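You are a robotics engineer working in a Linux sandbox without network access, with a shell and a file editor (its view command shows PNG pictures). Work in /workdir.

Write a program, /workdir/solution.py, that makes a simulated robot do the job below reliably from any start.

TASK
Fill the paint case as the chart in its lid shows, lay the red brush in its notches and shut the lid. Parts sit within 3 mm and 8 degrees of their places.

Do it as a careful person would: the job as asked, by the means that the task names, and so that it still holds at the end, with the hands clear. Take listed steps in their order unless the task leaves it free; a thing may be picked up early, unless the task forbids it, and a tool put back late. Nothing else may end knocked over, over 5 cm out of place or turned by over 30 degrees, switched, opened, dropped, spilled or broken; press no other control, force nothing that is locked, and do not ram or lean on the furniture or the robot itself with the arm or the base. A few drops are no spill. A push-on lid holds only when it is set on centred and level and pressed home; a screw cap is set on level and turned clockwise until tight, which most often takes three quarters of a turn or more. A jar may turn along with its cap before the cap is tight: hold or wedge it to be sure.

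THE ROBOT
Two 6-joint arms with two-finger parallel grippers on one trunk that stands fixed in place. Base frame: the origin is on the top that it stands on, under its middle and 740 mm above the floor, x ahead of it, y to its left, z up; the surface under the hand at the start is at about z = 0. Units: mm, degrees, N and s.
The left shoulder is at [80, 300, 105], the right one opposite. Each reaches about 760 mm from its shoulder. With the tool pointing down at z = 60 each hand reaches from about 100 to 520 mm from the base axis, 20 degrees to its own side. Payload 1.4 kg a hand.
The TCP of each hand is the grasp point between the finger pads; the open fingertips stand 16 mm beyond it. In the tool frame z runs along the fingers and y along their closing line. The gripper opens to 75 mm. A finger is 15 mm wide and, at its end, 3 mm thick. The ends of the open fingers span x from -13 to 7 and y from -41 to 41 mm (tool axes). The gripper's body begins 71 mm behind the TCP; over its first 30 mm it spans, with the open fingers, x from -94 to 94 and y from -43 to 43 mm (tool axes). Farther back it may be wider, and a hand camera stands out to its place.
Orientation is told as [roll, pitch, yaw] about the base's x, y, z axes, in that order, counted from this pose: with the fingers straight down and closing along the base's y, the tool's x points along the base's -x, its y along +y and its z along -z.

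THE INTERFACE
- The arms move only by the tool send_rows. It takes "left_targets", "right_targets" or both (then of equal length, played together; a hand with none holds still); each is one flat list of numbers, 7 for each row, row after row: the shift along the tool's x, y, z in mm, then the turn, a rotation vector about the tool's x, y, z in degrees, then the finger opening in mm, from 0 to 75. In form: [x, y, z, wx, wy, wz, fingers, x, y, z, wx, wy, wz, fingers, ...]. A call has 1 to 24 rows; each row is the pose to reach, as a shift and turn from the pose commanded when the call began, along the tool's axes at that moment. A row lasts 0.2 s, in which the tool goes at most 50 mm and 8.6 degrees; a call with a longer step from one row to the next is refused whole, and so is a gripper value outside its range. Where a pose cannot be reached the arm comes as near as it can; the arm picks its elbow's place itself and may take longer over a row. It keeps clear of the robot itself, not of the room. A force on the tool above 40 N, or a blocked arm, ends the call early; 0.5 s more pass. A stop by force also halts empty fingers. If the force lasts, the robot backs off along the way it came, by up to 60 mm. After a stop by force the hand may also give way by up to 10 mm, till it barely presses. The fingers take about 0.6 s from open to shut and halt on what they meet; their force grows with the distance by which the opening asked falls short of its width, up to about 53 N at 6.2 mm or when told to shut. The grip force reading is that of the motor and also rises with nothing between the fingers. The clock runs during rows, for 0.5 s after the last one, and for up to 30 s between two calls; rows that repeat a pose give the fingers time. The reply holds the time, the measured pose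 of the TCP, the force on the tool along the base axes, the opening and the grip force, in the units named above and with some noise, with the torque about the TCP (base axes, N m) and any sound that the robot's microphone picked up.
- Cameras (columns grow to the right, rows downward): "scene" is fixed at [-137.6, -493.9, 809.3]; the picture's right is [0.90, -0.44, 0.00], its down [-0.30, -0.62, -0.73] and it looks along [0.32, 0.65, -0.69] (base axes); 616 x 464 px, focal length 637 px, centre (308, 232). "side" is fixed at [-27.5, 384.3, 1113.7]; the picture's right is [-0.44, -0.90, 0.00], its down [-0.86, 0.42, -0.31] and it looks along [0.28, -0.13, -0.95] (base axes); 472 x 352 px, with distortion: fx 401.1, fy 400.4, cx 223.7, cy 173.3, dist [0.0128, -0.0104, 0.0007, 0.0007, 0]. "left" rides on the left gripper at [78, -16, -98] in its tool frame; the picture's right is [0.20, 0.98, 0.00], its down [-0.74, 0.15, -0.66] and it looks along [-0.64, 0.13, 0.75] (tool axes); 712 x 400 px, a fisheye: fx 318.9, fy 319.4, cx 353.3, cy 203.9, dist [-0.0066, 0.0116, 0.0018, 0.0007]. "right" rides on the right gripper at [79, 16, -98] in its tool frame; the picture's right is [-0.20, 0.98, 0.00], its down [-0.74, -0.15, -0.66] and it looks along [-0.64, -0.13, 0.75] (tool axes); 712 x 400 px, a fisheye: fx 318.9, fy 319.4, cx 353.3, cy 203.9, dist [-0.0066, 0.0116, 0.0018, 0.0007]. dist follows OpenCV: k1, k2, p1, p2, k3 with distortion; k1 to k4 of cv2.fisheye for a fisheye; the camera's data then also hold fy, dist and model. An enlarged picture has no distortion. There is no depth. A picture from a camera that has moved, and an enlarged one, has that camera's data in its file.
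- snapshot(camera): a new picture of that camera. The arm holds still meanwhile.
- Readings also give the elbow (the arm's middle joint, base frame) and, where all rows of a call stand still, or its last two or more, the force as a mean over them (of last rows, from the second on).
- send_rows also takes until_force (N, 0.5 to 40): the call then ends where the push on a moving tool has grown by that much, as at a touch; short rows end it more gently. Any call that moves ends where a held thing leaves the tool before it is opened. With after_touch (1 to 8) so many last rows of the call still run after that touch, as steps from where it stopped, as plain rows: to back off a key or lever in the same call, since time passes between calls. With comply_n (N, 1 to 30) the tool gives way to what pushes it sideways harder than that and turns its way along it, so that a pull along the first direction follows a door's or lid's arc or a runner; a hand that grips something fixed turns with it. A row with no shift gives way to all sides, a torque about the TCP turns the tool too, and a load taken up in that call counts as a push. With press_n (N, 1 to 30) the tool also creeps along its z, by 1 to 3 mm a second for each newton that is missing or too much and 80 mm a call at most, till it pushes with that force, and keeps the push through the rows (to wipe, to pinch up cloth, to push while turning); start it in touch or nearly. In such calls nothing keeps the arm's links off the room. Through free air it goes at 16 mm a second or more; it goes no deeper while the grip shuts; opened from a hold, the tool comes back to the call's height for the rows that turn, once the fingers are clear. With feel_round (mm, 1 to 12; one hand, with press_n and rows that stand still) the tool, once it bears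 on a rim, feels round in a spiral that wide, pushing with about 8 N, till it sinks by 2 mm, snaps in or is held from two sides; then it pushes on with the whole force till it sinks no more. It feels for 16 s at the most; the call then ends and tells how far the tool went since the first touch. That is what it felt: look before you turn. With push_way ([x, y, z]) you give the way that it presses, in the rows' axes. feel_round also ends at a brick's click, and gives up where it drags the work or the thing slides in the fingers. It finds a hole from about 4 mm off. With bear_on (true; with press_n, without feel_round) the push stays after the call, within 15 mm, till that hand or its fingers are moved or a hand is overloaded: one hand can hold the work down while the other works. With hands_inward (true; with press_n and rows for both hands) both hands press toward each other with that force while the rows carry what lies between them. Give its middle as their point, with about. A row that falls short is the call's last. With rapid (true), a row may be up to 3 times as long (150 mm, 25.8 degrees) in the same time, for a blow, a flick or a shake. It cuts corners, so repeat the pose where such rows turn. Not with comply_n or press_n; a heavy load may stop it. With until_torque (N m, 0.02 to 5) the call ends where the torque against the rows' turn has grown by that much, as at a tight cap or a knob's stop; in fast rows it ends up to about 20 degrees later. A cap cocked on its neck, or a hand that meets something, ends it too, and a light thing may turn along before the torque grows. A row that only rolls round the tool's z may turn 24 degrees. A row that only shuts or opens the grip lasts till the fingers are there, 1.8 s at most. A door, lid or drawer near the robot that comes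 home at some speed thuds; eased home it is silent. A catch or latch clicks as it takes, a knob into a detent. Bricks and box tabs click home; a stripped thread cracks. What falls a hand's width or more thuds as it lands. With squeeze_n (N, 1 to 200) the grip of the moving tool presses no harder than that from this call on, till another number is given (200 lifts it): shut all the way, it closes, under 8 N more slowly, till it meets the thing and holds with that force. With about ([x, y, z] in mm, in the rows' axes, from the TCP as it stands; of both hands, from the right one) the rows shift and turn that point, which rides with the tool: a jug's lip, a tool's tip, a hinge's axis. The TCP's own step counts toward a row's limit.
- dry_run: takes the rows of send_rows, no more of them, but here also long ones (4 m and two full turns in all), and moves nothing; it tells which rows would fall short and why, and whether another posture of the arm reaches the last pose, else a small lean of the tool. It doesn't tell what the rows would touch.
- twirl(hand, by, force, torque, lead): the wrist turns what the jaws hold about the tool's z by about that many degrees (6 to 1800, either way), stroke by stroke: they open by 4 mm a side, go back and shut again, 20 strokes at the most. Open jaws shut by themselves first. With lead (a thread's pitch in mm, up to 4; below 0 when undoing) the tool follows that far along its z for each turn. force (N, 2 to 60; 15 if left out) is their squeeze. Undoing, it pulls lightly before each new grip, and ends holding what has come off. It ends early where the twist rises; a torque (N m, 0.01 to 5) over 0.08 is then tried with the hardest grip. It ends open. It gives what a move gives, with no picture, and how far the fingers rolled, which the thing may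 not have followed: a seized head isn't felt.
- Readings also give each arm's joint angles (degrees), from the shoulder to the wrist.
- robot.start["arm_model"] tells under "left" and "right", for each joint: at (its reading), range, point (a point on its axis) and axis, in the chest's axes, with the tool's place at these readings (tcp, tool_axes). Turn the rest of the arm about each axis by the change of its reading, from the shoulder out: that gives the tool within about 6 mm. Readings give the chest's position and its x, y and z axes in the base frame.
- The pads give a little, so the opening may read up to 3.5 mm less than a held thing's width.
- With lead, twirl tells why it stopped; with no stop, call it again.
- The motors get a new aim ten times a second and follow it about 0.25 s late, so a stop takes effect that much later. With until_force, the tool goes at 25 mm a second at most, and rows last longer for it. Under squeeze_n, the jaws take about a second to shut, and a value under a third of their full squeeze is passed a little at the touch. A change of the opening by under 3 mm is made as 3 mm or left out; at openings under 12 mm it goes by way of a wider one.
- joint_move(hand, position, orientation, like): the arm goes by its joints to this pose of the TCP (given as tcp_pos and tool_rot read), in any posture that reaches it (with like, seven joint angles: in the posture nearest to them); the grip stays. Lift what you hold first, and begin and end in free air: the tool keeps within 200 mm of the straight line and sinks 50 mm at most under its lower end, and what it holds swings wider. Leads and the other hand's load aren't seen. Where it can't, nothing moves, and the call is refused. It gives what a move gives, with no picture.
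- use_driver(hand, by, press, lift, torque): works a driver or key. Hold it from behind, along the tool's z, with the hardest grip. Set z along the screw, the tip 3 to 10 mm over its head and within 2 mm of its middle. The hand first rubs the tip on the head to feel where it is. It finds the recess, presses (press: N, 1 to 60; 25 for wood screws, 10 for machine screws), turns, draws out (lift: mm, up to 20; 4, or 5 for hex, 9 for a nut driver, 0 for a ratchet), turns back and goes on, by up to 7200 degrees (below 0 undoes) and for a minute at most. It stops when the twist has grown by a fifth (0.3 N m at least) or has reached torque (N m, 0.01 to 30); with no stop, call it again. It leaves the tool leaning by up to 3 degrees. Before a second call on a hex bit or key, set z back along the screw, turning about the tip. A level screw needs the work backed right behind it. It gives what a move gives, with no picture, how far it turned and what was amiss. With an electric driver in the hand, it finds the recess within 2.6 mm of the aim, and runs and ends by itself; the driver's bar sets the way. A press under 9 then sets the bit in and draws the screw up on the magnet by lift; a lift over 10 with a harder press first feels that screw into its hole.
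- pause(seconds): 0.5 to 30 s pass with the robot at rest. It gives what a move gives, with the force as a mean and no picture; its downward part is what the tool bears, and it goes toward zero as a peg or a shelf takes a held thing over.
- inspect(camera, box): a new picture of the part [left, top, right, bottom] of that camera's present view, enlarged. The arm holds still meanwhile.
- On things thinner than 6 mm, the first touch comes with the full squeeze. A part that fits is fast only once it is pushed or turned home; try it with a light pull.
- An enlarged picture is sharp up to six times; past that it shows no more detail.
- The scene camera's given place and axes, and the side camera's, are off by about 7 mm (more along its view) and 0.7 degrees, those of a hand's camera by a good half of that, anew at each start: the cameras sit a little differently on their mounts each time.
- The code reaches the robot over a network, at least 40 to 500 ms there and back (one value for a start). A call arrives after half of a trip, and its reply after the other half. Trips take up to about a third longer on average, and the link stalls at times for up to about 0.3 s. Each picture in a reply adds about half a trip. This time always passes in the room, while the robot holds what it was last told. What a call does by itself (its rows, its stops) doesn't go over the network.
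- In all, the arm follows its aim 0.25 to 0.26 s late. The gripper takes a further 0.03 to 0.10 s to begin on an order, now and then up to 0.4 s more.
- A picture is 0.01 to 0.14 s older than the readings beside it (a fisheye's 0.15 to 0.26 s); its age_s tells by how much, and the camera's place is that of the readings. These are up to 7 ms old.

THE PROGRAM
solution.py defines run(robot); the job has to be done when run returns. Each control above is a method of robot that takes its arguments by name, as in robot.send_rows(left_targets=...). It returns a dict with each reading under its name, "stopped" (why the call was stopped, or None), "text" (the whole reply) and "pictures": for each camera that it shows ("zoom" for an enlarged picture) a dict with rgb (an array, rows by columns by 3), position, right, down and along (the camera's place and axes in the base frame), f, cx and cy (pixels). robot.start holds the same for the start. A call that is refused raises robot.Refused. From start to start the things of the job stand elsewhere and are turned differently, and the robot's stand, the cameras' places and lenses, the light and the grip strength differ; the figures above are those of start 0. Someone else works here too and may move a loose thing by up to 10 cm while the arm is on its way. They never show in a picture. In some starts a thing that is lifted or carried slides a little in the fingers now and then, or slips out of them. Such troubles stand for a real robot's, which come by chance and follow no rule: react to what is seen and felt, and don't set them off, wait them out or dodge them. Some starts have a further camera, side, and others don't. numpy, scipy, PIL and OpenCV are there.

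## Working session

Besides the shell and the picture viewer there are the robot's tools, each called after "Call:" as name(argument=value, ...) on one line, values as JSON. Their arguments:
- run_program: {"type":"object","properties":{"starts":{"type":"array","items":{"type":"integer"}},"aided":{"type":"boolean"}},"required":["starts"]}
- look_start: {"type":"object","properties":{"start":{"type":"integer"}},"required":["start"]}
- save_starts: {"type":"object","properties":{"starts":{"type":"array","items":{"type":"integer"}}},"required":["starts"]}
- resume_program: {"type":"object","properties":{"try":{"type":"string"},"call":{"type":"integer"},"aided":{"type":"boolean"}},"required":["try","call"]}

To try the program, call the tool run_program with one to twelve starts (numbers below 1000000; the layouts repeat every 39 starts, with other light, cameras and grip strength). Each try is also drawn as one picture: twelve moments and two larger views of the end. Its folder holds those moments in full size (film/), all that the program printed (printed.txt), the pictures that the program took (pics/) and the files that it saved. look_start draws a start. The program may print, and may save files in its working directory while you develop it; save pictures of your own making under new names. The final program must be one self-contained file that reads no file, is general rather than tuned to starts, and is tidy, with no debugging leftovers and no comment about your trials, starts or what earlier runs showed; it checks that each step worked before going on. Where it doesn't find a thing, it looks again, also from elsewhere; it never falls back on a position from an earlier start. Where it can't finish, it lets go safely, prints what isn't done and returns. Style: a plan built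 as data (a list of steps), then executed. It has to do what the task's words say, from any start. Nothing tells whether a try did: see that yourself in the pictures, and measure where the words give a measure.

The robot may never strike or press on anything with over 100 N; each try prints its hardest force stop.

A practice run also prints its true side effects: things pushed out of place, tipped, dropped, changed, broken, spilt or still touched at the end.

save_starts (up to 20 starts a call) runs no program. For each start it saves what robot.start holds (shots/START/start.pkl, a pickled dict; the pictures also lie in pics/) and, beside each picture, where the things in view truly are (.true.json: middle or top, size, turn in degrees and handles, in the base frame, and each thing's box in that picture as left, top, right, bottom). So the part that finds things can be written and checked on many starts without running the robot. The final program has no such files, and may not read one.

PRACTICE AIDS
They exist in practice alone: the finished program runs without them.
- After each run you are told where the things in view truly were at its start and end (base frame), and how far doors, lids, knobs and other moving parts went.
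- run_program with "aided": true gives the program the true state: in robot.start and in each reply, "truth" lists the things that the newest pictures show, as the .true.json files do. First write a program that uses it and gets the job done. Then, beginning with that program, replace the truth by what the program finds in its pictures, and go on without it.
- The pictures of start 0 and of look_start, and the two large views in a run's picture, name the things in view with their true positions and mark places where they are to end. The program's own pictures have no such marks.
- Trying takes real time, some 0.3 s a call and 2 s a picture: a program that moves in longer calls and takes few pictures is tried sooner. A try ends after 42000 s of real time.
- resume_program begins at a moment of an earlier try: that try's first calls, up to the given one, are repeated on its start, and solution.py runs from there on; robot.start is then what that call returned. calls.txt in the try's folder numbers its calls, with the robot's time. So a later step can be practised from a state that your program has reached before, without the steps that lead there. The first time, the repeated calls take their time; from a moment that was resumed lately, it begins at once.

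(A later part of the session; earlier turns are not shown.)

```bash
cd /workdir; cat src/47_find.py
```

```text
# ---------------------------------------------------------------------------
# Finding things in a picture
# ---------------------------------------------------------------------------

NEAR_STAGES = [moves(15, 3, 4, 2), moves(2, 1, 1, 1)]
FINE_STAGES = [moves(4, 4, 3, 3), moves(3, 1, 2, 1)]
ON_TABLE = (9, 9, 4, 3, 3, 6)
TABLE_SHADE, RIM_SHADE, PAINT_SHEEN, PAPER = 0.74, 1.15, 0.06, (1.02, 0.92, 0.86)
CLOSE = 3.2
LEANS = from_vector([(0, 0, 0, x, y, 0) for x, y in ((0, 0), (16, 0), (-16, 0), (0, 16), (0, -16))])


def reaches(picture, pose, slack):
    """Ever shorter search lengths (pixels) for a thing whose guess may be slack mm off."""
    first = max(3.0, slack * picture.sharpness(pose[:3, 3]))
    return (*np.geomspace(first, 2, 2 + int(2.2 * np.log(first / 2))), 2)


def level_frames(points, yaws=(0,)):
    return frame(rot(2, np.asarray(yaws, float))[None], np.asarray(points)[:, None]).reshape(-1, 4, 4)


def peaks(poses, values, least, apart, most):
    """The best poses that score at least so much and lie well apart."""
    values, best = values.copy(), []
    while len(best) < most and len(values) and values.max() >= least:
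        best.append(poses[values.argmax()])
        values[norm(poses[:, :2, 3] - best[-1][:2, 3]) < apart] = -np.inf
    return best


def scored(score, poses, batch=3000):
    return np.concatenate([score(poses[k:k + batch]) for k in range(0, len(poses), batch)] + [[]])


def best_fit(fits):
    return max(filter(None, fits), key=lambda fit: fit.merit, default=None)


def fit_case(picture, guess, filled, lid):
    """The case's fit near a guess, or None if the picture's edges do not bear it out."""
    fit = fit_edges(picture, guess, lambda eye: case_edges(filled, lid, eye), reaches(picture, guess, 5.0), [9] * 6)
    return fit if fit.share > 0.61 and fit.found >= 70 and tilt_of(fit.pose) < 9 and abs(fit.pose[2, 3]) < 30 else None


def has_case_colours(picture, pose, filled, lid):
    thing, solids = tray_marks(filled), CASE_SOLID + lid_blocks(HERE, lid) + seated_blocks(filled, 1.0)
    thing = thing[(thing[:, 3] != WOOD) | (unit(picture.eye(pose) - thing[:, :3])[:, 2] > 0.5)]
    return match(picture, pose[None], thing, solids, 0.15)[0] > 0.45


def find_case(picture, guesses, stages, filled, lid):
    """Search for the case from a set of level guesses."""
    thing, solids = tray_marks(filled), CASE_SOLID + lid_blocks(HERE, lid)[:1]
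    thing = thing[in_sight(thing[:, :3], picture.eye(guesses[len(guesses) // 2]), seated_blocks(filled, 0.5))]

    def score(poses):
        return likeness(picture, poses, thing, solids)[0]

    if len(guesses) > 300:
        guesses = guesses[np.argsort(scored(lambda poses: likeness(picture, poses, thing[::5])[0], guesses))[-300:]]
    starts = [*seek(score, guesses, stages, 4), *guesses[:len(guesses) == 1]]
    fits = [fit_case(picture, pose, filled, lid) for pose in starts]
    return best_fit(fit for fit in fits if fit and has_case_colours(picture, fit.pose, filled, lid))


def fit_pan(picture, guess, slack=3.0, spread=ON_TABLE):
    """A pan's fit near a guess, or None. White paint shows no edge, so it is also tried without."""
    for painted, least in ((True, 0.62), (False, 0.7)):
        fit = fit_edges(picture, guess, partial(pan_edges, painted=painted), reaches(picture, guess, slack), spread)
        if fit.share > least and fit.found > 22:
            return fit
    return None


def find_pans(picture, places):
    """Fits of the pans that stand upright on the table at any of these places."""
    def score(poses):
        return match(picture, poses, PAN_MARKS, PAN_SOLID)

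    places = places[picture.shows(picture.pixels(places), 0) & (picture.sharpness(places) > 0.42)]
    poses = level_frames(places)
    poses = poses[scored(lambda some: match(picture, some, BLOB_CORE), poses) > 0.5]
    poses = poses[scored(lambda some: match(picture, some, BLOB_RING), poses) > 0.45]
    poses = level_frames(poses[:, :3, 3], range(0, 180, 20))
    fits = []
    for pose in peaks(poses, scored(score, poses), 0.42, 26, 24):
        pose = seek(score, pose, [moves(3, 1.5, 12, 4)])[0]
        in_view = picture.shows(picture.pixels(apply(pose, loop(12, 18, PAN[2], 4)))).mean() > 0.7
        fit = fit_pan(picture, pose, 4.0) if in_view and score(pose[None])[0] > 0.48 else None
        if fit and score(fit.pose[None])[0] + max(fit.share - 0.75, 0) > 0.55:
            fits.append(fit)
    return fits


def even_patches(picture):
    """The pixels of each patch of even colour that is about as big as a face of a pan, and not bare table."""
    logs = np.log(cv2.GaussianBlur(picture.rgb, (0, 0), 1.0) + 10)
    slope = np.hypot(cv2.Sobel(logs, -1, 1, 0), cv2.Sobel(logs, -1, 0, 1)).max(-1) / 8
    for limit in (0.008, 0.016, 0.032):
        even = np.uint8((slope < limit) & (picture.hidden == 0))
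        _, labels, stats, middles = cv2.connectedComponentsWithStats(even, connectivity=4)
        sharpness = picture.sharpness(picture.on_plane(middles, 20.0))
        areas = stats[:, cv2.CC_STAT_AREA] / sharpness ** 2
        for k in np.flatnonzero((areas > 80) & (areas < 1500) & (sharpness > 0.8)):
            pixels = np.argwhere(labels == k)[:, ::-1]
            if picture.sample(pixels, picture.kinds[GREEN]).mean() < 0.7:
                yield pixels


def fallen_guesses(picture, support):
    """Frames of pans, any way up, whose upper faces would match a patch. support(point) is the height under them."""
    guesses = []
    for pixels in even_patches(picture):
        for stance in STANCES:
            size, middle = np.abs(stance[:3, :3]) @ PAN, picture.on_plane(pixels.mean(0), 20.0)
            floor = support(middle)
            if floor is None:
                break
            points = picture.on_plane(pixels, floor + size[2])
            centre, sides, angle = cv2.minAreaRect(np.float32(points[:, :2]))
            for yaw, seen in ((angle, sides), (angle + 90, sides[::-1])):
                short_by = size[:2] - seen - 2 / picture.sharpness(middle)
                guess = flat(*centre, yaw, floor) @ stance
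                if np.abs(short_by - 2).max() < 5 and all(np.abs(guess - other).max() > 1 or norm(
                        guess[:3, 3] - other[:3, 3]) > 3 for other in guesses):
                    guesses.append(guess)
    return guesses


def faces_match(picture, pose, colour):
    """The share of a pan's faces that is evenly white, or of the paint's colour where that should be."""
    eye, good, whole = picture.eye(pose) - PAN_MIDDLE, 0.0, 1e-9
    for normal in np.vstack([np.eye(3), -np.eye(3)]):
        slant = unit(eye - normal * PAN / 2) @ normal
        pixels = picture.pixels(apply(pose, PAN_MIDDLE + grid(*(
            [side * size / 2] if side else np.linspace(2.2 - size / 2, size / 2 - 2.2, int(size / 2.5))
            for side, size in zip(normal, PAN)))))
        rgb = picture.sample(pixels[picture.shows(pixels)]) + 3
        if slant > 0.1 and len(rgb):
            green, warm = tints(rgb)
            like = (np.abs(green - 0.05) < 0.24) & (np.abs(warm - 0.2) < 0.42)
            if normal[2] == 1:
                like = colour_gap(rgb * colour.sum() / rgb.sum(1, keepdims=True), colour) < 4
            good += slant * np.sum(like & (norm(np.log(rgb / np.median(rgb, 0))) < 0.4))
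            whole += slant * len(rgb)
    return good / whole


def rate_fallen_pan(picture, guess, colour):
    """How much a pan of this colour, posed about so, is borne out by the picture; and its fit."""
    edges = partial(pan_edges, painted=not is_white(colour))
    fit = fit_edges(picture, guess, edges, reaches(picture, guess, 3.5), (10, 10, 10, 8, 8, 8))
    if fit.share < 0.6 or fit.found < 50:
        return 0.0, fit
    paint = pan_colour(picture, fit.pose) if stance_of(fit.pose) == UPRIGHT else None
    like = paint is None or colour_gap(paint, colour) < 4.5
    return like * fit.share * faces_match(picture, fit.pose, colour) ** 2, fit


def find_fallen_pans(picture, support, colour):
    """Rated fits of the pans that lie or lean any way up and may be of this colour, best first.

    Which way up a pan is shows only if its paint faces clearly toward the camera, which is surest, or away from it.
    """
    found = []
    for guess in fallen_guesses(picture, support):
        middle = shift(*apply(guess, PAN_MIDDLE))
        for lean in middle @ LEANS @ inv(middle) @ guess:
            rating, fit = rate_fallen_pan(picture, lean, colour)
            facing = unit(picture.eye(fit.pose) - PAN_MIDDLE)[2]
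            found += [(rating + 0.15 * (facing > 0), fit)] if rating and abs(facing) > 0.2 else []
    return sorted(found, key=lambda rated: -rated[0])


def find_lodged_pan(picture, case, seat):
    """The frame, in the case's, of a pan in or on the rim of a well, or None."""
    def edges(guess, painted):
        def above_tray(eye):
            rows = pan_edges(eye, painted)
            return rows[apply(guess, rows[:, :3])[:, 2] > TRAY_Z + 3]
        return above_tray

    leans = [(0, 0, 0, 0, 0, 0), (0, 0, 5, 0, 0, 0)] + [v for s in (1, -1) for v in (
        (0, 0, 2.5, 8 * s, 0, 0), (0, 0, 2.5, 0, 12 * s, 0))]
    for painted in (True, False):
        fits = [fit_edges(picture, case @ guess, edges(guess, painted), reaches(picture, case @ guess, 1.5),
                          (2, 2, 2, 3, 3, 3)) for guess in seat @ from_vector(leans)]
        best = max(fits, key=lambda fit: fit.share + 0.08 * (fit is fits[0]))
        if best.share > 0.6 and best.found > 15:
            return inv(case) @ best.pose
    return None


def sits(pan, seat):
    off = inv(seat) @ pan
    return norm(off[:2, 3]) < 2.6 and off[2, 3] < 1.8 and tilt_of(off) < 5


def fit_brush(picture, guess, slack=4.0, height_spread=2.0):
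    spread = (9, 9, height_spread, 0.1, height_spread / 2, 6)
    fit = fit_edges(picture, guess, brush_edges, np.repeat(reaches(picture, guess, slack), 2), spread)
    return fit if fit.share > 0.58 and fit.found > 20 else None


def find_brush(picture, height):
    """The fit of a brush that lies level at about this height, or None."""
    def score(poses):
        return match(picture, poses, BRUSH_MARKS, least=0.8)

    places = picture.on_plane(np.argwhere((picture.kinds[RED] > 0.7) & (picture.hidden == 0))[:, ::-1], height)
    places = np.unique(np.round(places[picture.sharpness(places) > 0.42] / (5, 5, 0.5)) * (5, 5, 0.5), axis=0)
    poses, fits = level_frames(places, range(0, 360, 6)) @ shift((BRUSH_HALF - FERRULE[0]) / 2), []
    for pose in peaks(poses, scored(score, poses), 0.45, 60, 2):
        for guess in (pose, pose @ flat(FERRULE[0] - BRUSH_HALF, 0, 180)):
            fit = fit_brush(picture, seek(score, guess, [moves(5, 1, 4, 1)])[0])
            fits += [(score(fit.pose[None])[0] + fit.share, fit)] if fit else []
    rating, fit = max(fits, key=lambda rated: rated[0], default=(0, None))
    return fit if rating > 1.35 else None


def green_beside(picture, brush):
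    """The share of bare table on both sides of a brush."""
    pixels = picture.pixels(apply(level(brush), grid(np.linspace(-70, 70, 8), (-35, 35), (0,))))
    return picture.sample(pixels, picture.kinds[GREEN]).mean()


def find_shut_case(picture, guess):
    """The fit of the case with its lid down, or None."""
    guess = seek(lambda poses: likeness(picture, poses, SHUT_MARKS)[0], guess, [moves(40, 4, 9, 3), moves(3, 1, 2, 1)])[0]
    fit = fit_edges(picture, guess, shut_edges, reaches(picture, guess, 6), (9, 9, 2, 1, 1, 5))
    covered = match(picture, fit.pose[None], SHUT_MARKS[SHUT_MARKS[:, 3] == WOOD], least=0.3)[0] > 0.7
    return fit if covered and fit.share > 0.65 and fit.found > 30 and tilt_of(fit.pose) < 3 else None


def colour_at(picture, points, least=0.5):
    """The median colour at those of the points that the picture shows, if enough of them."""
    pixels = picture.pixels(points)
    shown = picture.shows(pixels)
    return np.median(picture.sample(pixels[shown]), 0) if shown.mean() >= least else None


def pan_colour(picture, pose):
    """The paint's colour as it would be on white paper, judged by the pan's white rim or else by the table round it."""
    paint = colour_at(picture, apply(pose, grid(np.linspace(-6, 6, 5), np.linspace(-11, 11, 7), (PAN[2],))))
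    if picture.sharpness(pose[:3, 3]) > CLOSE:
        rim = picture.pixels(apply(pose, loop(11.2, 17.2, PAINT_Z[0], 1)))
        rim = picture.sample(rim[picture.shows(rim)])
        return None if paint is None or len(rim) < 40 else paint / np.percentile(rim[:, 1], 70) * RIM_SHADE - PAINT_SHEEN
    pixels = picture.pixels(apply(level(pose), np.vstack([loop(12 + d, 18 + d, 0, 5) for d in (10, 18)])))
    pixels = pixels[picture.shows(pixels) & (picture.sample(pixels, picture.kinds[GREEN]) > 0.7)]
    if paint is None or len(pixels) < 8:
        return None
    return paint / np.percentile(picture.sample(pixels)[:, 1], 65) * TABLE_SHADE - PAINT_SHEEN


def swatch_colour(picture, case, k):
    """A swatch's colour against that of the paper beside it."""
    swatch = lid_frame(case, LID_OPEN) @ shift(*SWATCHES[k])
    if unit(picture.eye(swatch))[2] > -0.4:
        return None
    ink = colour_at(picture, apply(swatch, grid(np.linspace(-7, 7, 5), np.linspace(-11, 11, 7), (0,))), 0.7)
    paper = colour_at(picture, apply(swatch, grid((-17.5, 17.5), np.linspace(-12, 12, 7), (0,))))
    if ink is None or paper is None or abs(tints(paper)[0]) > 0.2 or paper[1] < 50:
        return None
    return ink / paper * PAPER
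```

```bash
cd /workdir; cat dev/f.sh dev/at.py dev/replay.py dev/harness.py; for s in 134 126; do echo == $s; grep -E '!!|SOUND|STOP|load ' runs/../034_start$s/dbg.txt 2>/dev/null | cut -c1-150 | head -40; done; ls runs | head -3
```

```text
#!/bin/bash
# f.sh RUN k0 k1 [width]: dbg lines without the pic lines' tails
awk -F'[][ ]' -v A=$2 -v B=$3 '{k=$2+0} (k>=A&&k<=B)' /workdir/runs/$1*/dbg.txt|grep '^\['|grep -vE '= (left|right)$|steady (left|right) *$| travel |pic fixed'|sed -E 's/ chart 12 brush.*//; s/ p[0-9]+ t[0-9]+\]/]/'|cut -c1-${4:-140}
from lib import *
from replay import load, full
_L={}
def at(run,k,side,offsets=None):
    """(arm, picture) at call k, with the mount from the first pictures"""
    L=_L.setdefault(run,None) or load(run); _L[run]=L
    class R: start=full(L[0][2])
    arm=Arm(R,side,Reckoning())
    if offsets is not None: arm.reckoning.state[Reckoning.SLOTS[side]]=offsets
    j=k
    while side+'_tcp_pos' not in L[j][2]: j-=1
    arm.take_readings(L[j][2]); arm.sent=arm.read
    data=list(full(L[k][2])['pictures'].values())[0]
    return arm,arm.adopt(data)
"""replay(run, upto) -> namespace with RIG after replaying logged replies; own=True uses the run's own solution.py"""
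import sys,glob,pickle,os,time,cv2,numpy as np
class End(BaseException): pass
def folder(run):
    r,_,s=str(run).partition("_"); return sorted(glob.glob("/workdir/runs/%03d_%s"%(int(r),"start"+s if s else "*")))[0]
def load(run):
    d=folder(run); L=pickle.load(open(d+'/log.pkl','rb'))
    files=sorted(glob.glob(d+'/pics/*.png'),key=lambda f:(int(os.path.basename(f).split('_')[0]),f)); k=0
    first=[f for f in files if os.path.basename(f).startswith('000_')]; rest=[f for f in files if f not in first]
    resumed=L[0][2]['clock']>1
    for c,p in L[0][2]['pictures'].items(): p['file']=rest.pop(0) if resumed else d+'/pics/000_%s.png'%c
    for n,kw,r in L[1:]:
        for c,p in r.get('pictures',{}).items(): p['file']=rest[k]; k+=1
    return L
def full(r):
    r=dict(r); r['pictures']={c:dict(p,rgb=cv2.imread(p['file'])[...,::-1].copy()) for c,p in r.get('pictures',{}).items()}; r.setdefault('text',''); return r
class Replay:
    class Refused(Exception): pass
    def __init__(s,run,upto=10**9): s.L=load(run); s.k=0; s.upto=upto; s.start=full(s.L[0][2])
    def __getattr__(s,name):
        def call(**kw):
            s.k+=1
            if s.k>s.upto or s.k>=len(s.L): raise End()
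            if s.L[s.k][0]!=name: print('DIVERGED at',s.k,name,s.L[s.k][0]); raise End()
            return full(s.L[s.k][2])
        return call
def space(own=None,live=False):
    G={'__name__':'sol'}
    if own: exec(compile(open(folder(own)+'/solution.py').read(),'sol','exec'),G)
    else:
        for f in sorted(glob.glob('/workdir/src/*.py'))+['/workdir/dev/harness.py']: exec(compile(open(f).read(),f,'exec'),G)
    G['LIVE']=live
    return G
def replay(run,upto=10**9,own=False,live=False,G=None):
    G=G or space(run if own else None,live); G['PX']=G['Proxy'](Replay(run,upto))
    try: G['_run'](G['PX'])
    except End: pass
    return G


# ---- development harness (not part of the solution) ----
import pickle, time, traceback, sys
np.set_printoptions(precision=1, suppress=True, linewidth=200)
class Proxy:
    def __init__(s, robot):
        s._r = robot; s.Refused = robot.Refused; s.log = []; s.npic = 0; s.t0 = time.time(); s.clock = 0; s.inside = 0
        s.start = robot.start
        if 'left' not in s.start.get('pictures', {}):
            s.start = dict(robot.send_rows(left_targets=[0, 0, 0, 0, 0, 0, 75] * 5, right_targets=[0, 0, 0, 0, 0, 0, 75] * 5)); pics = {}
            for c in ('scene', 'side', 'left', 'right'):
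                with suppress(robot.Refused): pics.update(robot.snapshot(camera=c)['pictures'])
            s.start['pictures'] = pics
        s._note('start', {}, s.start)
    def _note(s, name, kw, r):
        s.log.append((name, kw, {k: ({c: {a: b for a, b in p.items() if a != 'rgb'} for c, p in v.items()} if k == 'pictures' else v) for k, v in r.items() if k != 'text' or r.get('stopped')}))
        s.npic += bool(r.get('pictures')); s.clock = r.get('clock', s.clock)
        if r.get('truth') and r.get('pictures'): s.now = r['truth']
        if r.get('stopped'): dbg('STOP', name, r['stopped'][:200])
        for l in r.get('text', '').split('\n'):
            if 'sound' in l or 'heard' in l: dbg('SOUND', l[:150])
    def __getattr__(s, name):
        def call(**kw):
            t = time.time(); r = getattr(s._r, name)(**kw); s.inside += time.time() - t; s._note(name, kw, r); return r
        return call
PX = None; DBG = []; DEPTH = [0]
def dbg(*a):
    DBG.append('[%d p%d t%d] ' % ((len(PX.log) - 1, PX.npic - 1, PX.clock) if PX else (0, 0, 0)) + ' ' * DEPTH[0] + ' '.join(str(x) for x in a))
    if globals().get('LIVE'): print(DBG[-1])
def wrapm(cls, name, after):
    f = getattr(cls, name) if not isinstance(cls, dict) else cls[name]
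    def g(*a, **k):
        r = f(*a, **k); after(r, *a, **k); return r
    if isinstance(cls, dict): cls[name] = g
    else: setattr(cls, name, g)
def short(x):
    if isinstance(x, np.ndarray) and x.shape == (4, 4): return '(%.0f %.0f %.0f y%.0f t%.0f)' % (*x[:3, 3], yaw_of(x), min(tilt_of(x), 180 - tilt_of(x)))
    if isinstance(x, Arm): return x.side
    if isinstance(x, (Pan, Brush)): return x.NAME + short(x.pose)
    if isinstance(x, Move): return 'Move(%.1f %s w%.0f %s ->%s)' % (x.rating, x.arm.side, x.grip.width, short(x.grip.tool), short(x.goal))
    if isinstance(x, Fork): return 'Fork(%s %d,%d f%d %s>%s end %d r%.0f)' % (x.arm.side, *x.brink[:2, 3], x.flip, x.first, x.last, x.end, x.rating)
    if isinstance(x, Step): return x.name
    if isinstance(x, (int, str, bool)) or x is None: return str(x)
    if isinstance(x, float): return '%.1f' % x
    if isinstance(x, (list, tuple)): return '[%s%s]' % (' '.join(short(v) for v in x[:2]), ' +%d' % (len(x) - 2) if len(x) > 2 else '')
    return ''
def trace(cls, name):
    if name not in (cls if isinstance(cls, dict) else vars(cls)): return
    f = getattr(cls, name) if not isinstance(cls, dict) else cls[name]
    def g(*a, **k):
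        dbg(name, *filter(None, [short(v) for v in (*a, *k.values())])); DEPTH[0] += 1; t = time.process_time(); n = len(DBG)
        try:
            r = f(*a, **k)
            note = ('= ' + short(r) if r is not None else '') + (' (%.0fs cpu)' % (time.process_time() - t) if time.process_time() - t > 3 and len(DBG) == n else '')
            if len(DBG) == n: DBG[-1] += ' ' + note
            elif r is not None and short(r): dbg(note)
            return r
        except Exception as e:
            if not getattr(e, 'told', 0): dbg('!!', type(e).__name__, e); e.told = 1
            raise
        finally: DEPTH[0] -= 1
    if isinstance(cls, dict): cls[name] = g
    else: setattr(cls, name, g)
def terr(pose, name):
    T = [t for t in getattr(PX, 'now', []) if t['name'] == name]
    if pose is None or not T: return None
    t = min(T, key=lambda t: norm(pose[:2, 3] - t['centre'][:2]))
    return int(norm(pose[:2, 3] - t['centre'][:2])), int(round(wrap(yaw_of(pose) - t['yaw'], 180 if name == 'paint pan' else 360)))
def _took(r, sc, picture, arm=None):
    dbg('pic', arm.side if arm else 'fixed', 'case', None if r is None else ('%.2f' % r.share, terr(r.pose, 'paint case')), 'pans', len(sc.pans), 'as', len(sc.assignment()), 'chart', sum(map(bool, sc.swatches)), 'brush', terr(sc.brush.pose, 'watercolour brush') if sc.brush is not None else '-', arm.offsets if arm else '')
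wrapm(Scene, 'take_in', _took)
for _n in ('attempt pick set_down put_aside seat_pan confirm_seat confirm_brush lay_in_notches move_aside clear_behind_lid best_hold look_round ease_lid_down take_lid turn_lid leave_lid_open steady let_go ' + globals().get('MORE', '')).split(): trace(globals(), _n)
for _n in 'view look_again scan_fixed travel look_where_it_fell'.split(): trace(Rig, _n)
wrapm(Rig, '__init__', lambda r, rig, robot: globals().__setitem__('RIG', rig))
_run = run
def run(robot):
    global PX
    PX = Proxy(robot)
    try: _run(PX)
    except Exception: traceback.print_exc(file=sys.stdout); dbg(traceback.format_exc())
    finally:
        print('calls', len(PX.log), 'pics', PX.npic, 'clock', PX.clock, 'real %.0f' % (time.time() - PX.t0), 'robot %.0f' % PX.inside)
        if not globals().get('LIVE'):
            pickle.dump(PX.log, open('log.pkl', 'wb')); open('dbg.txt', 'w').write('\n'.join(DBG) + '\n')
== 134
== 126
002_start1
004_start14
005_start14
```

```bash
cd /workdir; for s in 134 126; do echo == $s; grep -E '!!|SOUND|STOP|load ' runs/034_start$s/dbg.txt | cut -c1-150 | head -40; done; grep -h 'paint gap' runs/034_*/dbg.txt | wc -l; grep -h 'lodged' runs/034_*/dbg.txt | wc -l
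```

```text
== 134
[16 p10 t33]   !! Moved the pan was not where it had been
[50 p24 t94]    !! Moved the pan was not where it had been
[99 p40 t187]    !! Moved the pan was not where it had been
[109 p43 t210]      load 0.72/122 slipped 0.72/122 [-0.7  0.1  0.3  0.   0.3 -0. ]
[134 p51 t257]     load 0.76/119 slipped 0.92/117 [ 3.5  0.   1.5  0.1 -0.3  0.1]
[180 p68 t336]     load 0.73/119 slipped 0.72/119 [ 0.7 -0.1  1.2 -0.   0.3 -0.1]
[269 p99 t492]    !! Moved the pan was not where it had been
[470 p173 t824]     load 0.69/84 slipped 0.75/93 [  4.3  -0.3  -0.8  -0.3 -11.5   0.3]
[472 p174 t828]     load 0.62/86 slipped 0.72/92 [ 1.7 -0.2 -1.  -0.2 -5.1 -0.2]
[474 p175 t831]     load 0.69/89 slipped 0.77/87 [ 6.5 -0.1  3.1 -0.2  1.  -0.1]
[476 p176 t834]     load 0.76/86 slipped 0.74/86 [ 0.7 -0.1  0.6 -0.3  5.6 -0.2]
[491 p182 t851]     load 0.70/85 slipped 0.69/84 [ 0.5 -0.5  1.3 -0.  -3.2 -0.2]
[493 p183 t855]     load 0.70/86 slipped 0.74/87 [ 0.7 -0.2  0.5 -0.2  5.5 -0.2]
[495 p184 t858]     load 0.74/86 slipped 0.75/87 [ 0.8 -0.2  0.6 -0.2  5.4 -0.1]
[497 p185 t862]     load 0.59/86 slipped 0.72/91 [ 1.9 -0.1 -0.9 -0.1 -5.  -0.1]
[499 p186 t865]     load 0.69/91 slipped 0.97/103 [  0.2  -0.9  -4.1  -0.2 -19.8   0.5]
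[503 p188 t871]     load 0.71/106 slipped 0.76/104 [ 4.6  0.5 -0.3  0.   0.6 -0.1]
[505 p189 t874]     load 0.74/104 slipped 0.88/109 [-5.5  0.2 -0.4 -0.1  0.8  0.1]
[513 p192 t884]     load 0.78/95 slipped 0.76/95 [-0.7 -0.  -0.   0.   0.   0.2]
[535 p201 t913]   !! Moved the case was not where it had been
[540 p204 t918]     load 0.80/109 slipped 0.92/106 [ 3.8 -0.1  0.   0.   0.1  0.1]
[542 p205 t924]     load 0.75/106 slipped 0.94/104 [ 2.   0.4  0.5  0.  -1.1 -0.7]
[553 p210 t941]     load 0.77/104 slipped 0.73/87 [-0.6 -0.1 -1.1  0.1 -1.1 -0.4]
[563 p214 t958]     load 0.68/104 slipped 0.87/73 [ 1.5 -0.4 -1.   0.2 -5.5  0.1]
[576 p219 t980]     load 0.77/104 slipped 0.77/103 [ 1.1  0.1  0.1  0.2 -0.   0. ]
[581 p220 t988]   !! Awkward the pan did not go into its well
[586 p222 t1000]     load 0.73/104 slipped 0.89/73 [ 2.1  0.  -1.   0.3 -6.3 -0.2]
[596 p225 t1022]   !! Moved the pan was not where it had been
[607 p229 t1040]     load 0.72/82 slipped 0.72/82 [-0.9 -0.1  0.8  0.   0.1  0.2]
[658 p246 t1138]     load 0.67/45 slipped 0.98/44 [-4.6  0.1 -0.7  0.   3.5  0.8]
[660 p247 t1143]     load 0.70/43 slipped 0.69/43 [-1.8 -0.1 -0.6  0.   0.7  0.3]
[662 p248 t1146]     load 0.72/43 slipped 0.72/43 [-1.1 -0.1 -0.4  0.   0.5  0.3]
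[664 p249 t1148]     load 0.62/44 slipped 0.63/43 [-0.7 -0.1 -0.2  0.   0.3  0.2]
[670 p250 t1156]    !! Setback the brush does not lie right in its notches
[673 p252 t1159]   !! Moved the case was not where it had been
[690 p259 t1189]     load 0.77/51 slipped 0.81/51 [ 2.1  0.1  0.6 -0.  -1.5 -0.1]
[692 p260 t1191]     load 0.75/51 slipped 0.77/51 [ 2.  -0.1  0.7 -0.  -1.4 -0.1]
[698 p261 t1199]    !! Setback the brush does not lie right in its notches
[701 p263 t1204]   !! Setback the brush does not lie right in its notches
[703 p264 t1212]    !! Moved the brush was not where it had been
== 126
[29 p20 t63]   !! Moved the pan was not where it had been
[105 p49 t230]     load 0.79/121 slipped 0.88/121 [-0.9  0.1  0.8  0.1 -0.3 -0.2]
[133 p59 t289]     load 0.68/118 slipped 0.82/117 [-0.5 -0.2  0.5 -0.5  1.5 -0. ]
[307 p122 t641]     !! Moved the pan was not where it had been
[341 p128 t728]       load 0.35/124 slipped 0.96/114 [ 0.1 -1.9  1.8 -0.9 -0.3 -0.6]
[371 p137 t797]     load 0.62/120 slipped 0.62/120 [ 0.5  0.1  0.  -0.1 -0.3  0. ]
[431 p161 t908]     load 0.55/80 slipped 0.83/79 [ 6.2  0.4  3.5 -0.3 -2.9  0.2]
[433 p162 t913]     load 0.76/79 slipped 0.80/77 [ 6.7  0.1  2.8  0.1 -4.4  0.2]
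[435 p163 t917]     load 0.76/79 slipped 0.74/79 [ 1.  -0.2  0.4  0.2 -0.8  0.1]
[453 p170 t945]     load 0.78/79 slipped 0.82/76 [ 6.5  0.1  3.9  0.  -1.5  0.2]
[455 p171 t949]     load 0.74/79 slipped 0.84/78 [-4.6 -0.3 -0.7  0.2  5.8 -0.1]
[457 p172 t953]     load 0.74/79 slipped 0.80/78 [-5.3 -0.3 -0.9  0.2  6.1 -0. ]
[473 p178 t982]   !! Moved the case was not where it had been
[475 p179 t985]   !! Awkward the pan cannot be put in as it is held
[555 p205 t1145]     SOUND heard: thud
0
293
```

```bash
cd /workdir; dev/f.sh 034_start134 455 600 170 | grep -v ' pic '
```

```text
[456]   confirm_seat left pan(475 -40 7 y-177 t1) 10
[457]    lodged 4 [-0.1  0.  -0.2  0.1 -0.   0.3]
[457]    lodged 5 [ 0.2  0.2 -0.4  0.4 -0.7  0.4]
[457]    lodged 10 [ 0.3  0.4 -0.1  0.2 -0.2 -0.4]
[457] attempt fill well 6 of the front row
[457]  look_where_it_fell 
[457]  pick pan(282 194 0 y9 t0) Move(21.1 left w36 (-7 0 24 y180 t30) ->(443 -40 6 y3 t0))
[461]   colour [0.88 0.86 0.84] [1.03 0.97 0.91] 3.851325269052412
[461]   close [ 3.1 -0.7 -0.1  0.5  1.7 -0.6] [ 2.7  0.9 -0.6  1.8 -1.7 -0.5]
[463]   down [ 0.3  0.8 -1.5  0.2  0.  -0.3]
[465]  seat_pan left 11
[470]     load 0.69/84 slipped 0.75/93 [  4.3  -0.3  -0.8  -0.3 -11.5   0.3]
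[470]   gaps [-0.1 -0.9] h 26.2 pan [ 0.6 -1.3 26.6  0.6  0.8 -0.1] held [ 4.9  0.3 24.1] 
[472]     load 0.62/86 slipped 0.72/92 [ 1.7 -0.2 -1.  -0.2 -5.1 -0.2]
[472]   gaps [ 2.3 -0.3] h 4.0 pan [-1.6 -0.8  6.5  3.   7.3 -0.2] held [ 5.5  0.2 24. ] 
[474]     load 0.69/89 slipped 0.77/87 [ 6.5 -0.1  3.1 -0.2  1.  -0.1]
[474]   gaps [1. 3.] h 3.0 pan [-0.4  2.4  4.9  4.6  2.2 -0.2] held [ 6.6  0.2 24.7] 
[476]     load 0.76/86 slipped 0.74/86 [ 0.7 -0.1  0.6 -0.3  5.6 -0.2]
[476]   gaps [4.3 2.7] h 5.1 pan [-3.6  2.1  7.7  4.2  6.  -0.2] held [ 5.3  0.2 23.9] 
[481]   gaps [3.1 2.1] h -2.2 pan [-2.3  1.5  1.   5.5  7.  -0.1] held [ 5.3  0.2 23.9] sunk
[483]   gaps [ 1.7 -0.8] h 0.5 pan [-1.  -1.4  3.9  5.7  7.7  0.1] held [ 5.3  0.2 23.9] sunk
[485]   gaps [ 1.6 -0.7] h 0.5 pan [-0.9 -1.4  4.2  5.8  8.7  0.2] held [ 5.3  0.2 23.9] sunk
[487]   gaps [ 1.9 -0.5] h 0.3 pan [-1.2 -1.2  4.   5.7  9.1  0.3] held [ 5.3  0.2 23.9] sunk
[489]   gaps [ 2.  -0.3] h 0.2 pan [-1.3 -1.1  4.1  5.9  9.9  0.5] held [ 5.3  0.2 23.9] sunk
[491]     load 0.70/85 slipped 0.69/84 [ 0.5 -0.5  1.3 -0.  -3.2 -0.2]
[491]   gaps [-2.   1.3] h 10.9 pan [ 2.9  0.6 14.8  6.3  9.3 -0. ] held [ 4.9  0.5 24.4] 
[493]     load 0.70/86 slipped 0.74/87 [ 0.7 -0.2  0.5 -0.2  5.5 -0.2]
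[493]   gaps [4.7 0.2] h 3.5 pan [-3.9 -0.4  6.3  3.5  8.3 -0.2] held [ 5.6  0.2 24.1] 
[495]     load 0.74/86 slipped 0.75/87 [ 0.8 -0.2  0.6 -0.2  5.4 -0.1]
[495]   gaps [3.9 3.4] h 6.2 pan [-3.4  2.7  8.5  4.7  3.9  0.1] held [ 5.2  0.2 24.2] 
[497]     load 0.59/86 slipped 0.72/91 [ 1.9 -0.1 -0.9 -0.1 -5.  -0.1]
[497]   gaps [1.5 1.8] h 1.5 pan [-0.8  1.4  3.   4.4  0.6 -0.6] held [ 7.4  0.1 25. ] 
[499]     load 0.69/91 slipped 0.97/103 [  0.2  -0.9  -4.1  -0.2 -19.8   0.5]
[499]   gaps [1.3 3.9] h 3.4 pan [ -0.2   3.7   1.5   4.2 -16.   -1. ] held [ 9.8  1.1 28.2] 
[501]   gaps [0.7 3.6] h 2.4 pan [ 0.1  3.2  3.9  4.5  0.6 -0.9] held [10.4  0.5 28.1] 
[503]     load 0.71/106 slipped 0.76/104 [ 4.6  0.5 -0.3  0.   0.6 -0.1]
[503]   gaps [9.9 3.4] h 2.2 pan [-9.2  2.8  4.6  4.4  5.  -0.2] held [10.2  0.6 28.3] 
[505]     load 0.74/104 slipped 0.88/109 [-5.5  0.2 -0.4 -0.1  0.8  0.1]
[505]   gaps [11.7  3.1] h 5.1 pan [-10.9   2.6   7.7   4.7   5.8  -0.5] held [ 6.9  0.9 33. ] 
[509]   gaps [-3.6  0.4] h -0.3 pan [ 3.8 -0.6  2.5  5.1  5.7  1.6] held [ 6.9  0.9 33. ] sunk
[511]   gaps [-9.8 -0.3] h 11.1 pan [10.4 -1.  14.   5.3  5.8  0.3] held [ 7.2  1.  32.6] 
[513]     load 0.78/95 slipped 0.76/95 [-0.7 -0.  -0.   0.   0.   0.2]
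[513]   gaps [8.4 2.9] h 3.3 pan [-7.7  2.4  5.8  4.1  5.8 -0.5] held [ 6.9  0.9 33.1] 
[515]   gaps [4.8 1.9] h 5.0 pan [-3.8  1.5  7.7  4.4  6.4 -0.9] held [ 6.9  1.  33. ] 
[517]   gaps [2.9 3.1] h 3.7 pan [-2.2  2.5  6.4  4.8  6.  -0.3] held [ 6.9  1.  33. ] 
[521]   gaps [-3.3  0.7] h -0.4 pan [ 3.2 -0.4  2.5  5.3  5.8  2.3] held [ 6.9  1.  33. ] sunk
[523]   gaps [-9.2 -0.3] h 11.7 pan [ 9.9 -1.  14.6  5.4  5.8  0.1] held [ 7.1  1.  32.8] 
[525]   gaps [8.  2.7] h 3.3 pan [-7.2  2.3  5.8  4.2  5.8 -0.8] held [ 6.9  0.9 33. ] 
[527]   gaps [1.5 2.4] h 3.6 pan [-0.5  2.1  6.2  4.3  5.8 -1.1] held [ 6.8  1.  33.1] 
[529]   gaps [5.7 3.1] h 3.7 pan [-5.2  2.3  6.4  4.6  6.1  0.6] held [ 6.8  1.  33.1] 
[531]   gaps [1.3 2.3] h 4.1 pan [-0.4  1.8  6.7  4.5  6.1 -0.8] held [ 6.9  1.  33. ] 
[535]   !! Moved the case was not where it had been
[537]  look_where_it_fell 
[537] attempt fill well 6 of the front row
[537]  seat_pan left 11
[540]     load 0.80/109 slipped 0.92/106 [ 3.8 -0.1  0.   0.   0.1  0.1]
[540]   gaps [8.8 1.3] h 28.9 pan [ 8.1  0.9 28.9  0.   0.2  0.6] held [ 9.2  1.  29.9] 
[542]     load 0.75/106 slipped 0.94/104 [ 2.   0.4  0.5  0.  -1.1 -0.7]
[542]   gaps [5.7 2.6] h 4.7 pan [ 5.   2.   7.6  4.6 -7.3  0.1] held [ 9.9  0.6 28. ] 
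[544]   gaps [3.3 3.1] h 4.3 pan [ 2.7  2.5  6.9  4.4 -5.9  0.1] held [10.2  0.5 27.6] 
[547]   gaps [-1.8 -0.7] h -2.7 pan [-2.4 -1.3  0.   4.6 -5.9 -0. ] held [10.2  0.5 27.6] sunk
[549]   gaps [-5.2 -1.8] h 0.1 pan [-5.7 -2.3  0.1 -0.2  0.2 -0.1] held [10.2  0.5 27.6] sunk
[551]   gaps [-2.9 -2.8] h 8.8 pan [-3.6 -3.2  8.9  0.1 -0.6  0.5] held [10.   1.  28.1] 
[553]     load 0.77/104 slipped 0.73/87 [-0.6 -0.1 -1.1  0.1 -1.1 -0.4]
[553]   gaps [3.8 3. ] h 9.0 pan [ 3.1  2.5 11.5  4.5 -5.2  0.2] held [10.2  0.5 27.6] 
[555]   gaps [2.8 4.5] h 4.8 pan [ 2.1  3.9  7.5  4.6 -6.   0.1] held [10.3  0.5 27.4] 
[558]   gaps [-1.1  0.2] h -4.1 pan [-1.8 -0.4 -1.1  5.1 -6.5 -0.1] held [10.3  0.5 27.4] sunk
[561]   gaps [-8.3 -3.2] h 0.6 pan [-9.  -3.6  0.1 -0.3  1.7  0.6] held [10.3  0.5 27.4] sunk
[563]     load 0.68/104 slipped 0.87/73 [ 1.5 -0.4 -1.   0.2 -5.5  0.1]
[563]   gaps [-1.9 -4.1] h 10.9 pan [-2.7 -4.4 10.5 -0.3  1.4  1. ] held [10.3  0.9 28.1] 
[565]   gaps [3.1 3.6] h 8.2 pan [ 2.3  3.  11.1  4.6 -6.8  0.1] held [10.1  0.5 27.7] 
[569]   gaps [-2.  0.] h -3.7 pan [-2.7 -0.6 -0.8  4.9 -6.9  0. ] held [10.1  0.5 27.7] sunk
[572]   gaps [-6.5  1.4] h -3.8 pan [-7.6  1.3 -3.8  0.2  0.5  1.9] held [10.1  0.5 27.7] sunk
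[574]   gaps [-0.3  1.7] h 6.8 pan [-0.8  1.2  7.   0.4 -0.5  0. ] held [10.  -0.1 27.9] 
[576]     load 0.77/104 slipped 0.77/103 [ 1.1  0.1  0.1  0.2 -0.   0. ]
[576]   gaps [4.7 1.9] h 8.7 pan [ 3.9  1.4 11.3  4.6 -5.5  0.4] held [10.1  0.5 27.6] 
[580]   gaps [-2.6 -1.8] h -1.5 pan [-3.4 -2.3  1.1  4.7 -5.5  0.6] held [10.1  0.5 27.6] sunk
[581]   !! Awkward the pan did not go into its well
[583]  look_where_it_fell 
[583] attempt fill well 6 of the front row
[583]  set_down left
[586]     load 0.73/104 slipped 0.89/73 [ 2.1  0.  -1.   0.3 -6.3 -0.2]
[588]   let_go left 51.0 
[591]  look_where_it_fell 
[591]  pick pan(347 -17 0 y54 t0) Move(20.8 right w36 (-5 0 24 y180 t20) ->(444 -41 6 y3 t0))
[596]   !! Moved the pan was not where it had been
[596]  look_where_it_fell 
[596] attempt fill well 6 of the front row
[596]  look_where_it_fell 
[596]  pick pan(347 -14 0 y35 t0) Move(20.8 right w36 (-5 0 24 y180 t20) ->(444 -41 6 y3 t0))
[600]   colour [0.93 0.92 0.9 ] [0.9  0.89 0.9 ] 3.8594346495292275
[600]   close [ 0.8 -1.   0.6  0.2  0.6 -0.6] [ 1.5  0.2 -0.3 -3.3 -0.2  1.6]
```

```bash
cd /workdir; OMP_NUM_THREADS=1 python dev/pm.py 34_134 3 520 470 476 499 509 535 561 2>&1 | tail -2; sed -n 1,215p src/52_parts.py
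```

```text
# ---------------------------------------------------------------------------
# The parts that are moved
# ---------------------------------------------------------------------------

def colour_gap(a, b, shade=0.28):
    """How unlike two colours are, in standard deviations; shade may dim either by a share, and gloss may pale it."""
    a, b = np.broadcast_arrays(np.maximum(a, 0) + 0.1, np.maximum(b, 0) + 0.1)
    middle = np.sqrt(a * b)
    causes = np.stack([(1 - 0.1 / middle) * np.asarray(shade)[..., None], 0.055 / middle], -1)
    spread = causes @ np.swapaxes(causes, -1, -2) + np.eye(3) * (0.035 + 0.008 / middle[..., None]) ** 2
    d = np.log(a / b)[..., None]
    return np.sqrt((d * np.linalg.solve(spread, d)).sum((-1, -2)))


def is_white(colour):
    return colour.min() > 0.68


def best_colour(readings, sharp_enough):
    """The median of (sharpness, colour) readings, in which the sharp ones count most."""
    sharpness, colours = map(np.array, zip(*readings))
    return colours[np.argmin(norm(colours[:, None] - colours) @ np.minimum(sharpness, sharp_enough) ** 2)]


@dataclass
class Grip:
    """tool is the tool's frame in a part's as the fingers come down, squared that after the pads have turned the part."""
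    tool: np.ndarray
    squared: np.ndarray
    width: float
    opening: float
    liking: float


@cache
def grip_frame(heading, pitch, lowest, aside=0.0, lean=0.0):
    """A tool frame with the pads' ends over the origin, or aside of it, and the fingers' lowest corner at a height."""
    r = rot(2, heading) @ rot(0, lean) @ rot(1, pitch) @ TOOL_DOWN
    corners = np.array([(TIP_FRONT, 0, TIP_Z), (TIP_BACK, 0, TIP_Z), (-13, 0, 6)]) @ r.T
    x, y, _ = r @ (-1, 0, 12) + rot(2, heading) @ (aside, 0, 0)
    return frame(r, (-x, -y, lowest - corners[:, 2].min()))


GAPE, NARROW_GAPE = 16.0, 7.0
PITCHES = (-50, -40, -30, -20, -10, 0, 10, 20, 30, 40)


@dataclass(eq=False)
class Pan:
    """pose is None while a hand holds it; doubt tells how far off it may be."""
    pose: np.ndarray
    doubt: float
    readings: list = field(default_factory=list)
    seen: int = 0

    NAME, SQUEEZE, MIDDLE = "pan", 30, PAN_MIDDLE
    BALLS = balls(grid((-12, 0, 12), (-18, 0, 18), (0, 15)), 0)
    block = staticmethod(pan_block)

    @property
    def colour(self):
        return best_colour(self.readings, CLOSE)

    @property
    def stands(self):
        """Whether it is upright on the table."""
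        return self.pose is not None and self.pose[2, 3] < 1.5 and tilt_of(self.pose) < 1

    @property
    def tumbled(self):
        return stance_of(self.pose) != UPRIGHT

    @classmethod
    def bottom(cls, pose):
        return apply(pose, cls.BALLS[:, :3])[:, 2].min()

    @staticmethod
    def on_table(pose):
        stance = STANCES[stance_of(pose)]
        return level(pose @ inv(stance)) @ stance

    def edges(self, eye):
        return pan_edges(eye, not is_white(self.colour))

    def unlike(self, colours):
        """How unlike each of the colours its readings are on the whole."""
        sharpness, seen = map(np.array, zip(*self.readings))
        gaps = colour_gap(colours[:, None], seen, np.where(sharpness > CLOSE, 0.15, 0.28))
        return np.sqrt(np.average(np.minimum(gaps, 8) ** 2, 1, np.minimum(sharpness, 2) ** 2))

    def grips(self, pose):
        """Grips from above, whichever way up it is; across its length is best."""
        stance = STANCES[stance_of(pose)]
        x, y, z = np.abs(stance[:3, :3]) @ PAN
        depth, gapes = (8.0, [GAPE]) if self.bottom(pose) < 1.5 else (6.5, [NARROW_GAPE, GAPE])
        return [Grip(*[inv(stance) @ grip_frame(heading, pitch, z - depth)] * 2, width, width + gape,
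                     -2 * (width < y) - 0.06 * abs(pitch - 5) - 0.3 * (max(gapes) - gape))
                for heading, width in ((0, y), (90, x), (180, y), (270, x)) for pitch in PITCHES for gape in gapes]

    def makeshift_grips(self):
        """Off-centre, leaning and skew grips, good enough to get a pan out of a tight place."""
        ways = [way for way in grid((0, 1, -1), (0, 1, -1), (0, 1, -1, 1.8, -1.8)) if not (way[0] and way[2])]
        return [Grip(grip_frame(heading + 15 * skew, pitch, 7.0 - abs(lean), aside * (15 - width / 4), lean * 340 / width),
                     grip_frame(heading, pitch, 7.0), width, width + 12 + 3 * abs(lean) + 6 * abs(skew),
                     -2 - 0.04 * abs(pitch) - abs(aside) - 1.5 * abs(lean) - 4 * abs(skew))
                for heading, width in zip((0, 90, 180, 270), PAN[[1, 0, 1, 0]])
                for pitch in PITCHES for aside, lean, skew in ways if not self.tumbled]

    @classmethod
    def ways_to_lie(cls, pose):
        """Frames over the origin, and their likings, at which to let go a pan that is now posed so.

        A hand can roll a tumbled one by a little less than a quarter turn; from there it falls on the next face.
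        """
        stance = stance_of(pose)
        if stance == UPRIGHT:
            return HERE[None], [0.0]
        rolled = [frame(rot(axis, tilt)) @ STANCES[goal] for axis in (0, 1) for tilt in (-20, 20)
                  for goal in ((ON_ITS_SIDE, ON_ITS_SIDE + 1) if stance == UPSIDE_DOWN else (UPRIGHT,))]
        return np.array([STANCES[stance]] + [shift(z=-cls.bottom(way)) @ way for way in rolled]), [-30.0] + [0.0] * len(rolled)

    def locate(self, picture):
        """Its fit in a close picture, the same way round as it was thought to be; or None."""
        return (self.stands or self.doubt <= 10) and self.fit_near(picture) or self.fit_round(picture)

    def fit_round(self, picture):
        middle = shift(*apply(self.pose, PAN_MIDDLE))
        guesses = middle @ moves(10, 5, 20, 20) @ inv(middle) @ self.pose
        rating, fit = max((rate_fallen_pan(picture, guess, self.colour) for guess in guesses), key=lambda pair: pair[0])
        return fit if rating > 0.45 else None

    def fit_near(self, picture):
        stages = [moves(9, 3, 10, 5), moves(2, 1, 4, 2)] if self.stands else []
        guesses = [self.pose, *seek(lambda poses: likeness(picture, poses, PAN_MARKS, PAN_SOLID)[0], self.pose, stages)]
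        nearer = frame(p=np.outer((0, 4, -4), unit(picture.pose[:3, 3] - self.pose[:3, 3])))
        return best_fit(fit_pan(picture, guess, slack, (5, 5, 5, 3, 3, 4))
                        for pose in guesses for guess in nearer @ pose for slack in (2.5, 4.5))


@dataclass(eq=False)
class Brush:
    """Its x runs from the middle toward the bristles."""
    pose: np.ndarray
    doubt: float

    NAME, SQUEEZE, MIDDLE = "brush", 20, (0, 0, 0)
    BALLS = balls(line((-74, 0, 0), (74, 0, 0), 12), BRUSH_RADIUS)
    block, edges, tumbled = staticmethod(brush_block), staticmethod(brush_edges), False

    @staticmethod
    def on_table(pose):
        return level(pose, BRUSH_RADIUS)

    @staticmethod
    def ways_to_lie(_):
        return shift(z=BRUSH_RADIUS + 1.5)[None], [0.0]

    def grips(self, pose, places=(-15, 0, 15)):
        """Being round, it can be taken off its rest by leaning fingers."""
        z = pose[2, 3]
        lowest, width = -min(5.0, z - 0.8), 2 * BRUSH_RADIUS
        opening = width + (NARROW_GAPE if z == LAID_Z else GAPE)
        squares = [(shift(x) @ grip_frame(heading, pitch, lowest), -0.06 * abs(pitch) - 0.1 * abs(x))
                   for heading in (0, 180) for pitch in PITCHES for x in places]
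        return [Grip(frame(rot(0, lean)) @ square, square, width, opening + abs(lean) / 6, liking - 0.12 * abs(lean))
                for square, liking in squares for lean in ((0, 17, -17, 34, -34) if z == REST_Z else (0,))]

    def makeshift_grips(self):
        return self.grips(self.pose, (-24, 24))

    def locate(self, picture):
        """Its fit in a close picture, or None. Off its rest it may lie aslant on something."""
        guesses = [seek(lambda poses: likeness(picture, poses, BRUSH_MARKS)[0], picture.at_height(self.pose, z),
                        [moves(12, 2, 6, 2), moves(2, 1, 1, 1)])[0] for z in (25.0, REST_Z, 11.0, BRUSH_RADIUS)]
        slants = frame(rot(1, np.array([0.0] if self.pose[2, 3] == REST_Z else [0, 6, -6])))
        return best_fit(fit_brush(picture, guess @ slant, 4.5, 4.0) for guess in guesses for slant in slants)


class Load:
    """A part in a hand. gripped is its frame in the tool's as the pads squared it, held that as last seen."""

    SLIPS = shift(z=12) @ from_vector(grid((0, -4, 4), (0,), (0, 4, 8), (0,), (0, -12, 12), (0,))) @ shift(z=-12)

    def __init__(self, part, seen, width):
        self.part, self.width, self.setbacks = part, width, 0
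        self.closing = np.abs(seen[1, :3]) == np.abs(seen[1, :3]).max()
        axis = seen[:3, :3] @ self.closing
        square = Rotation.from_rotvec(np.cross(axis * np.sign(axis[1]), (0, 1, 0))).as_matrix()
        self.gripped = self.held = frame(square @ seen[:3, :3], seen[:3, 3])
        self.held[1, 3] -= apply(self.held, part.MIDDLE)[1]

    def balls(self):
        return np.column_stack([apply(self.held, self.part.BALLS[:, :3]), self.part.BALLS[:, 3]])

    def find(self, picture, tool):
        """See how the part sits now. Between the pads it can only slide along them and turn about the closing line."""
        def fit(guess, slide, turn):
            spread = np.r_[np.where(self.closing, 0.4, slide), np.where(self.closing, turn, 0.7)]
            return fit_edges(picture, tool @ guess, self.part.edges, reaches(picture, tool, 2.0), spread)

        def rating(slid):
            change = to_vector(inv(tool @ self.gripped) @ slid.pose)
            return slid.share - 0.01 * norm(change[:3]) - 0.005 * norm(change[3:])

        best = fit(self.gripped, 0.7, 1.0)
        if best.share < 0.8:
            slipped = max((fit(slip @ self.gripped, 3.0, 6.0) for slip in self.SLIPS), key=rating)
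            dbg('  load %.2f/%d slipped %.2f/%d' % (best.share, best.shown, slipped.share, slipped.shown), to_vector(inv(tool @ self.gripped) @ slipped.pose))  #D
            if rating(slipped) > best.share + 0.06 and slipped.found > best.found and slipped.share > 0.5:
                best, self.gripped = slipped, inv(tool) @ slipped.pose
        if best.share < 0.42:
            raise Awkward(f"the {self.part.NAME} is not seen in the hand")
        self.held = inv(tool) @ best.pose
```

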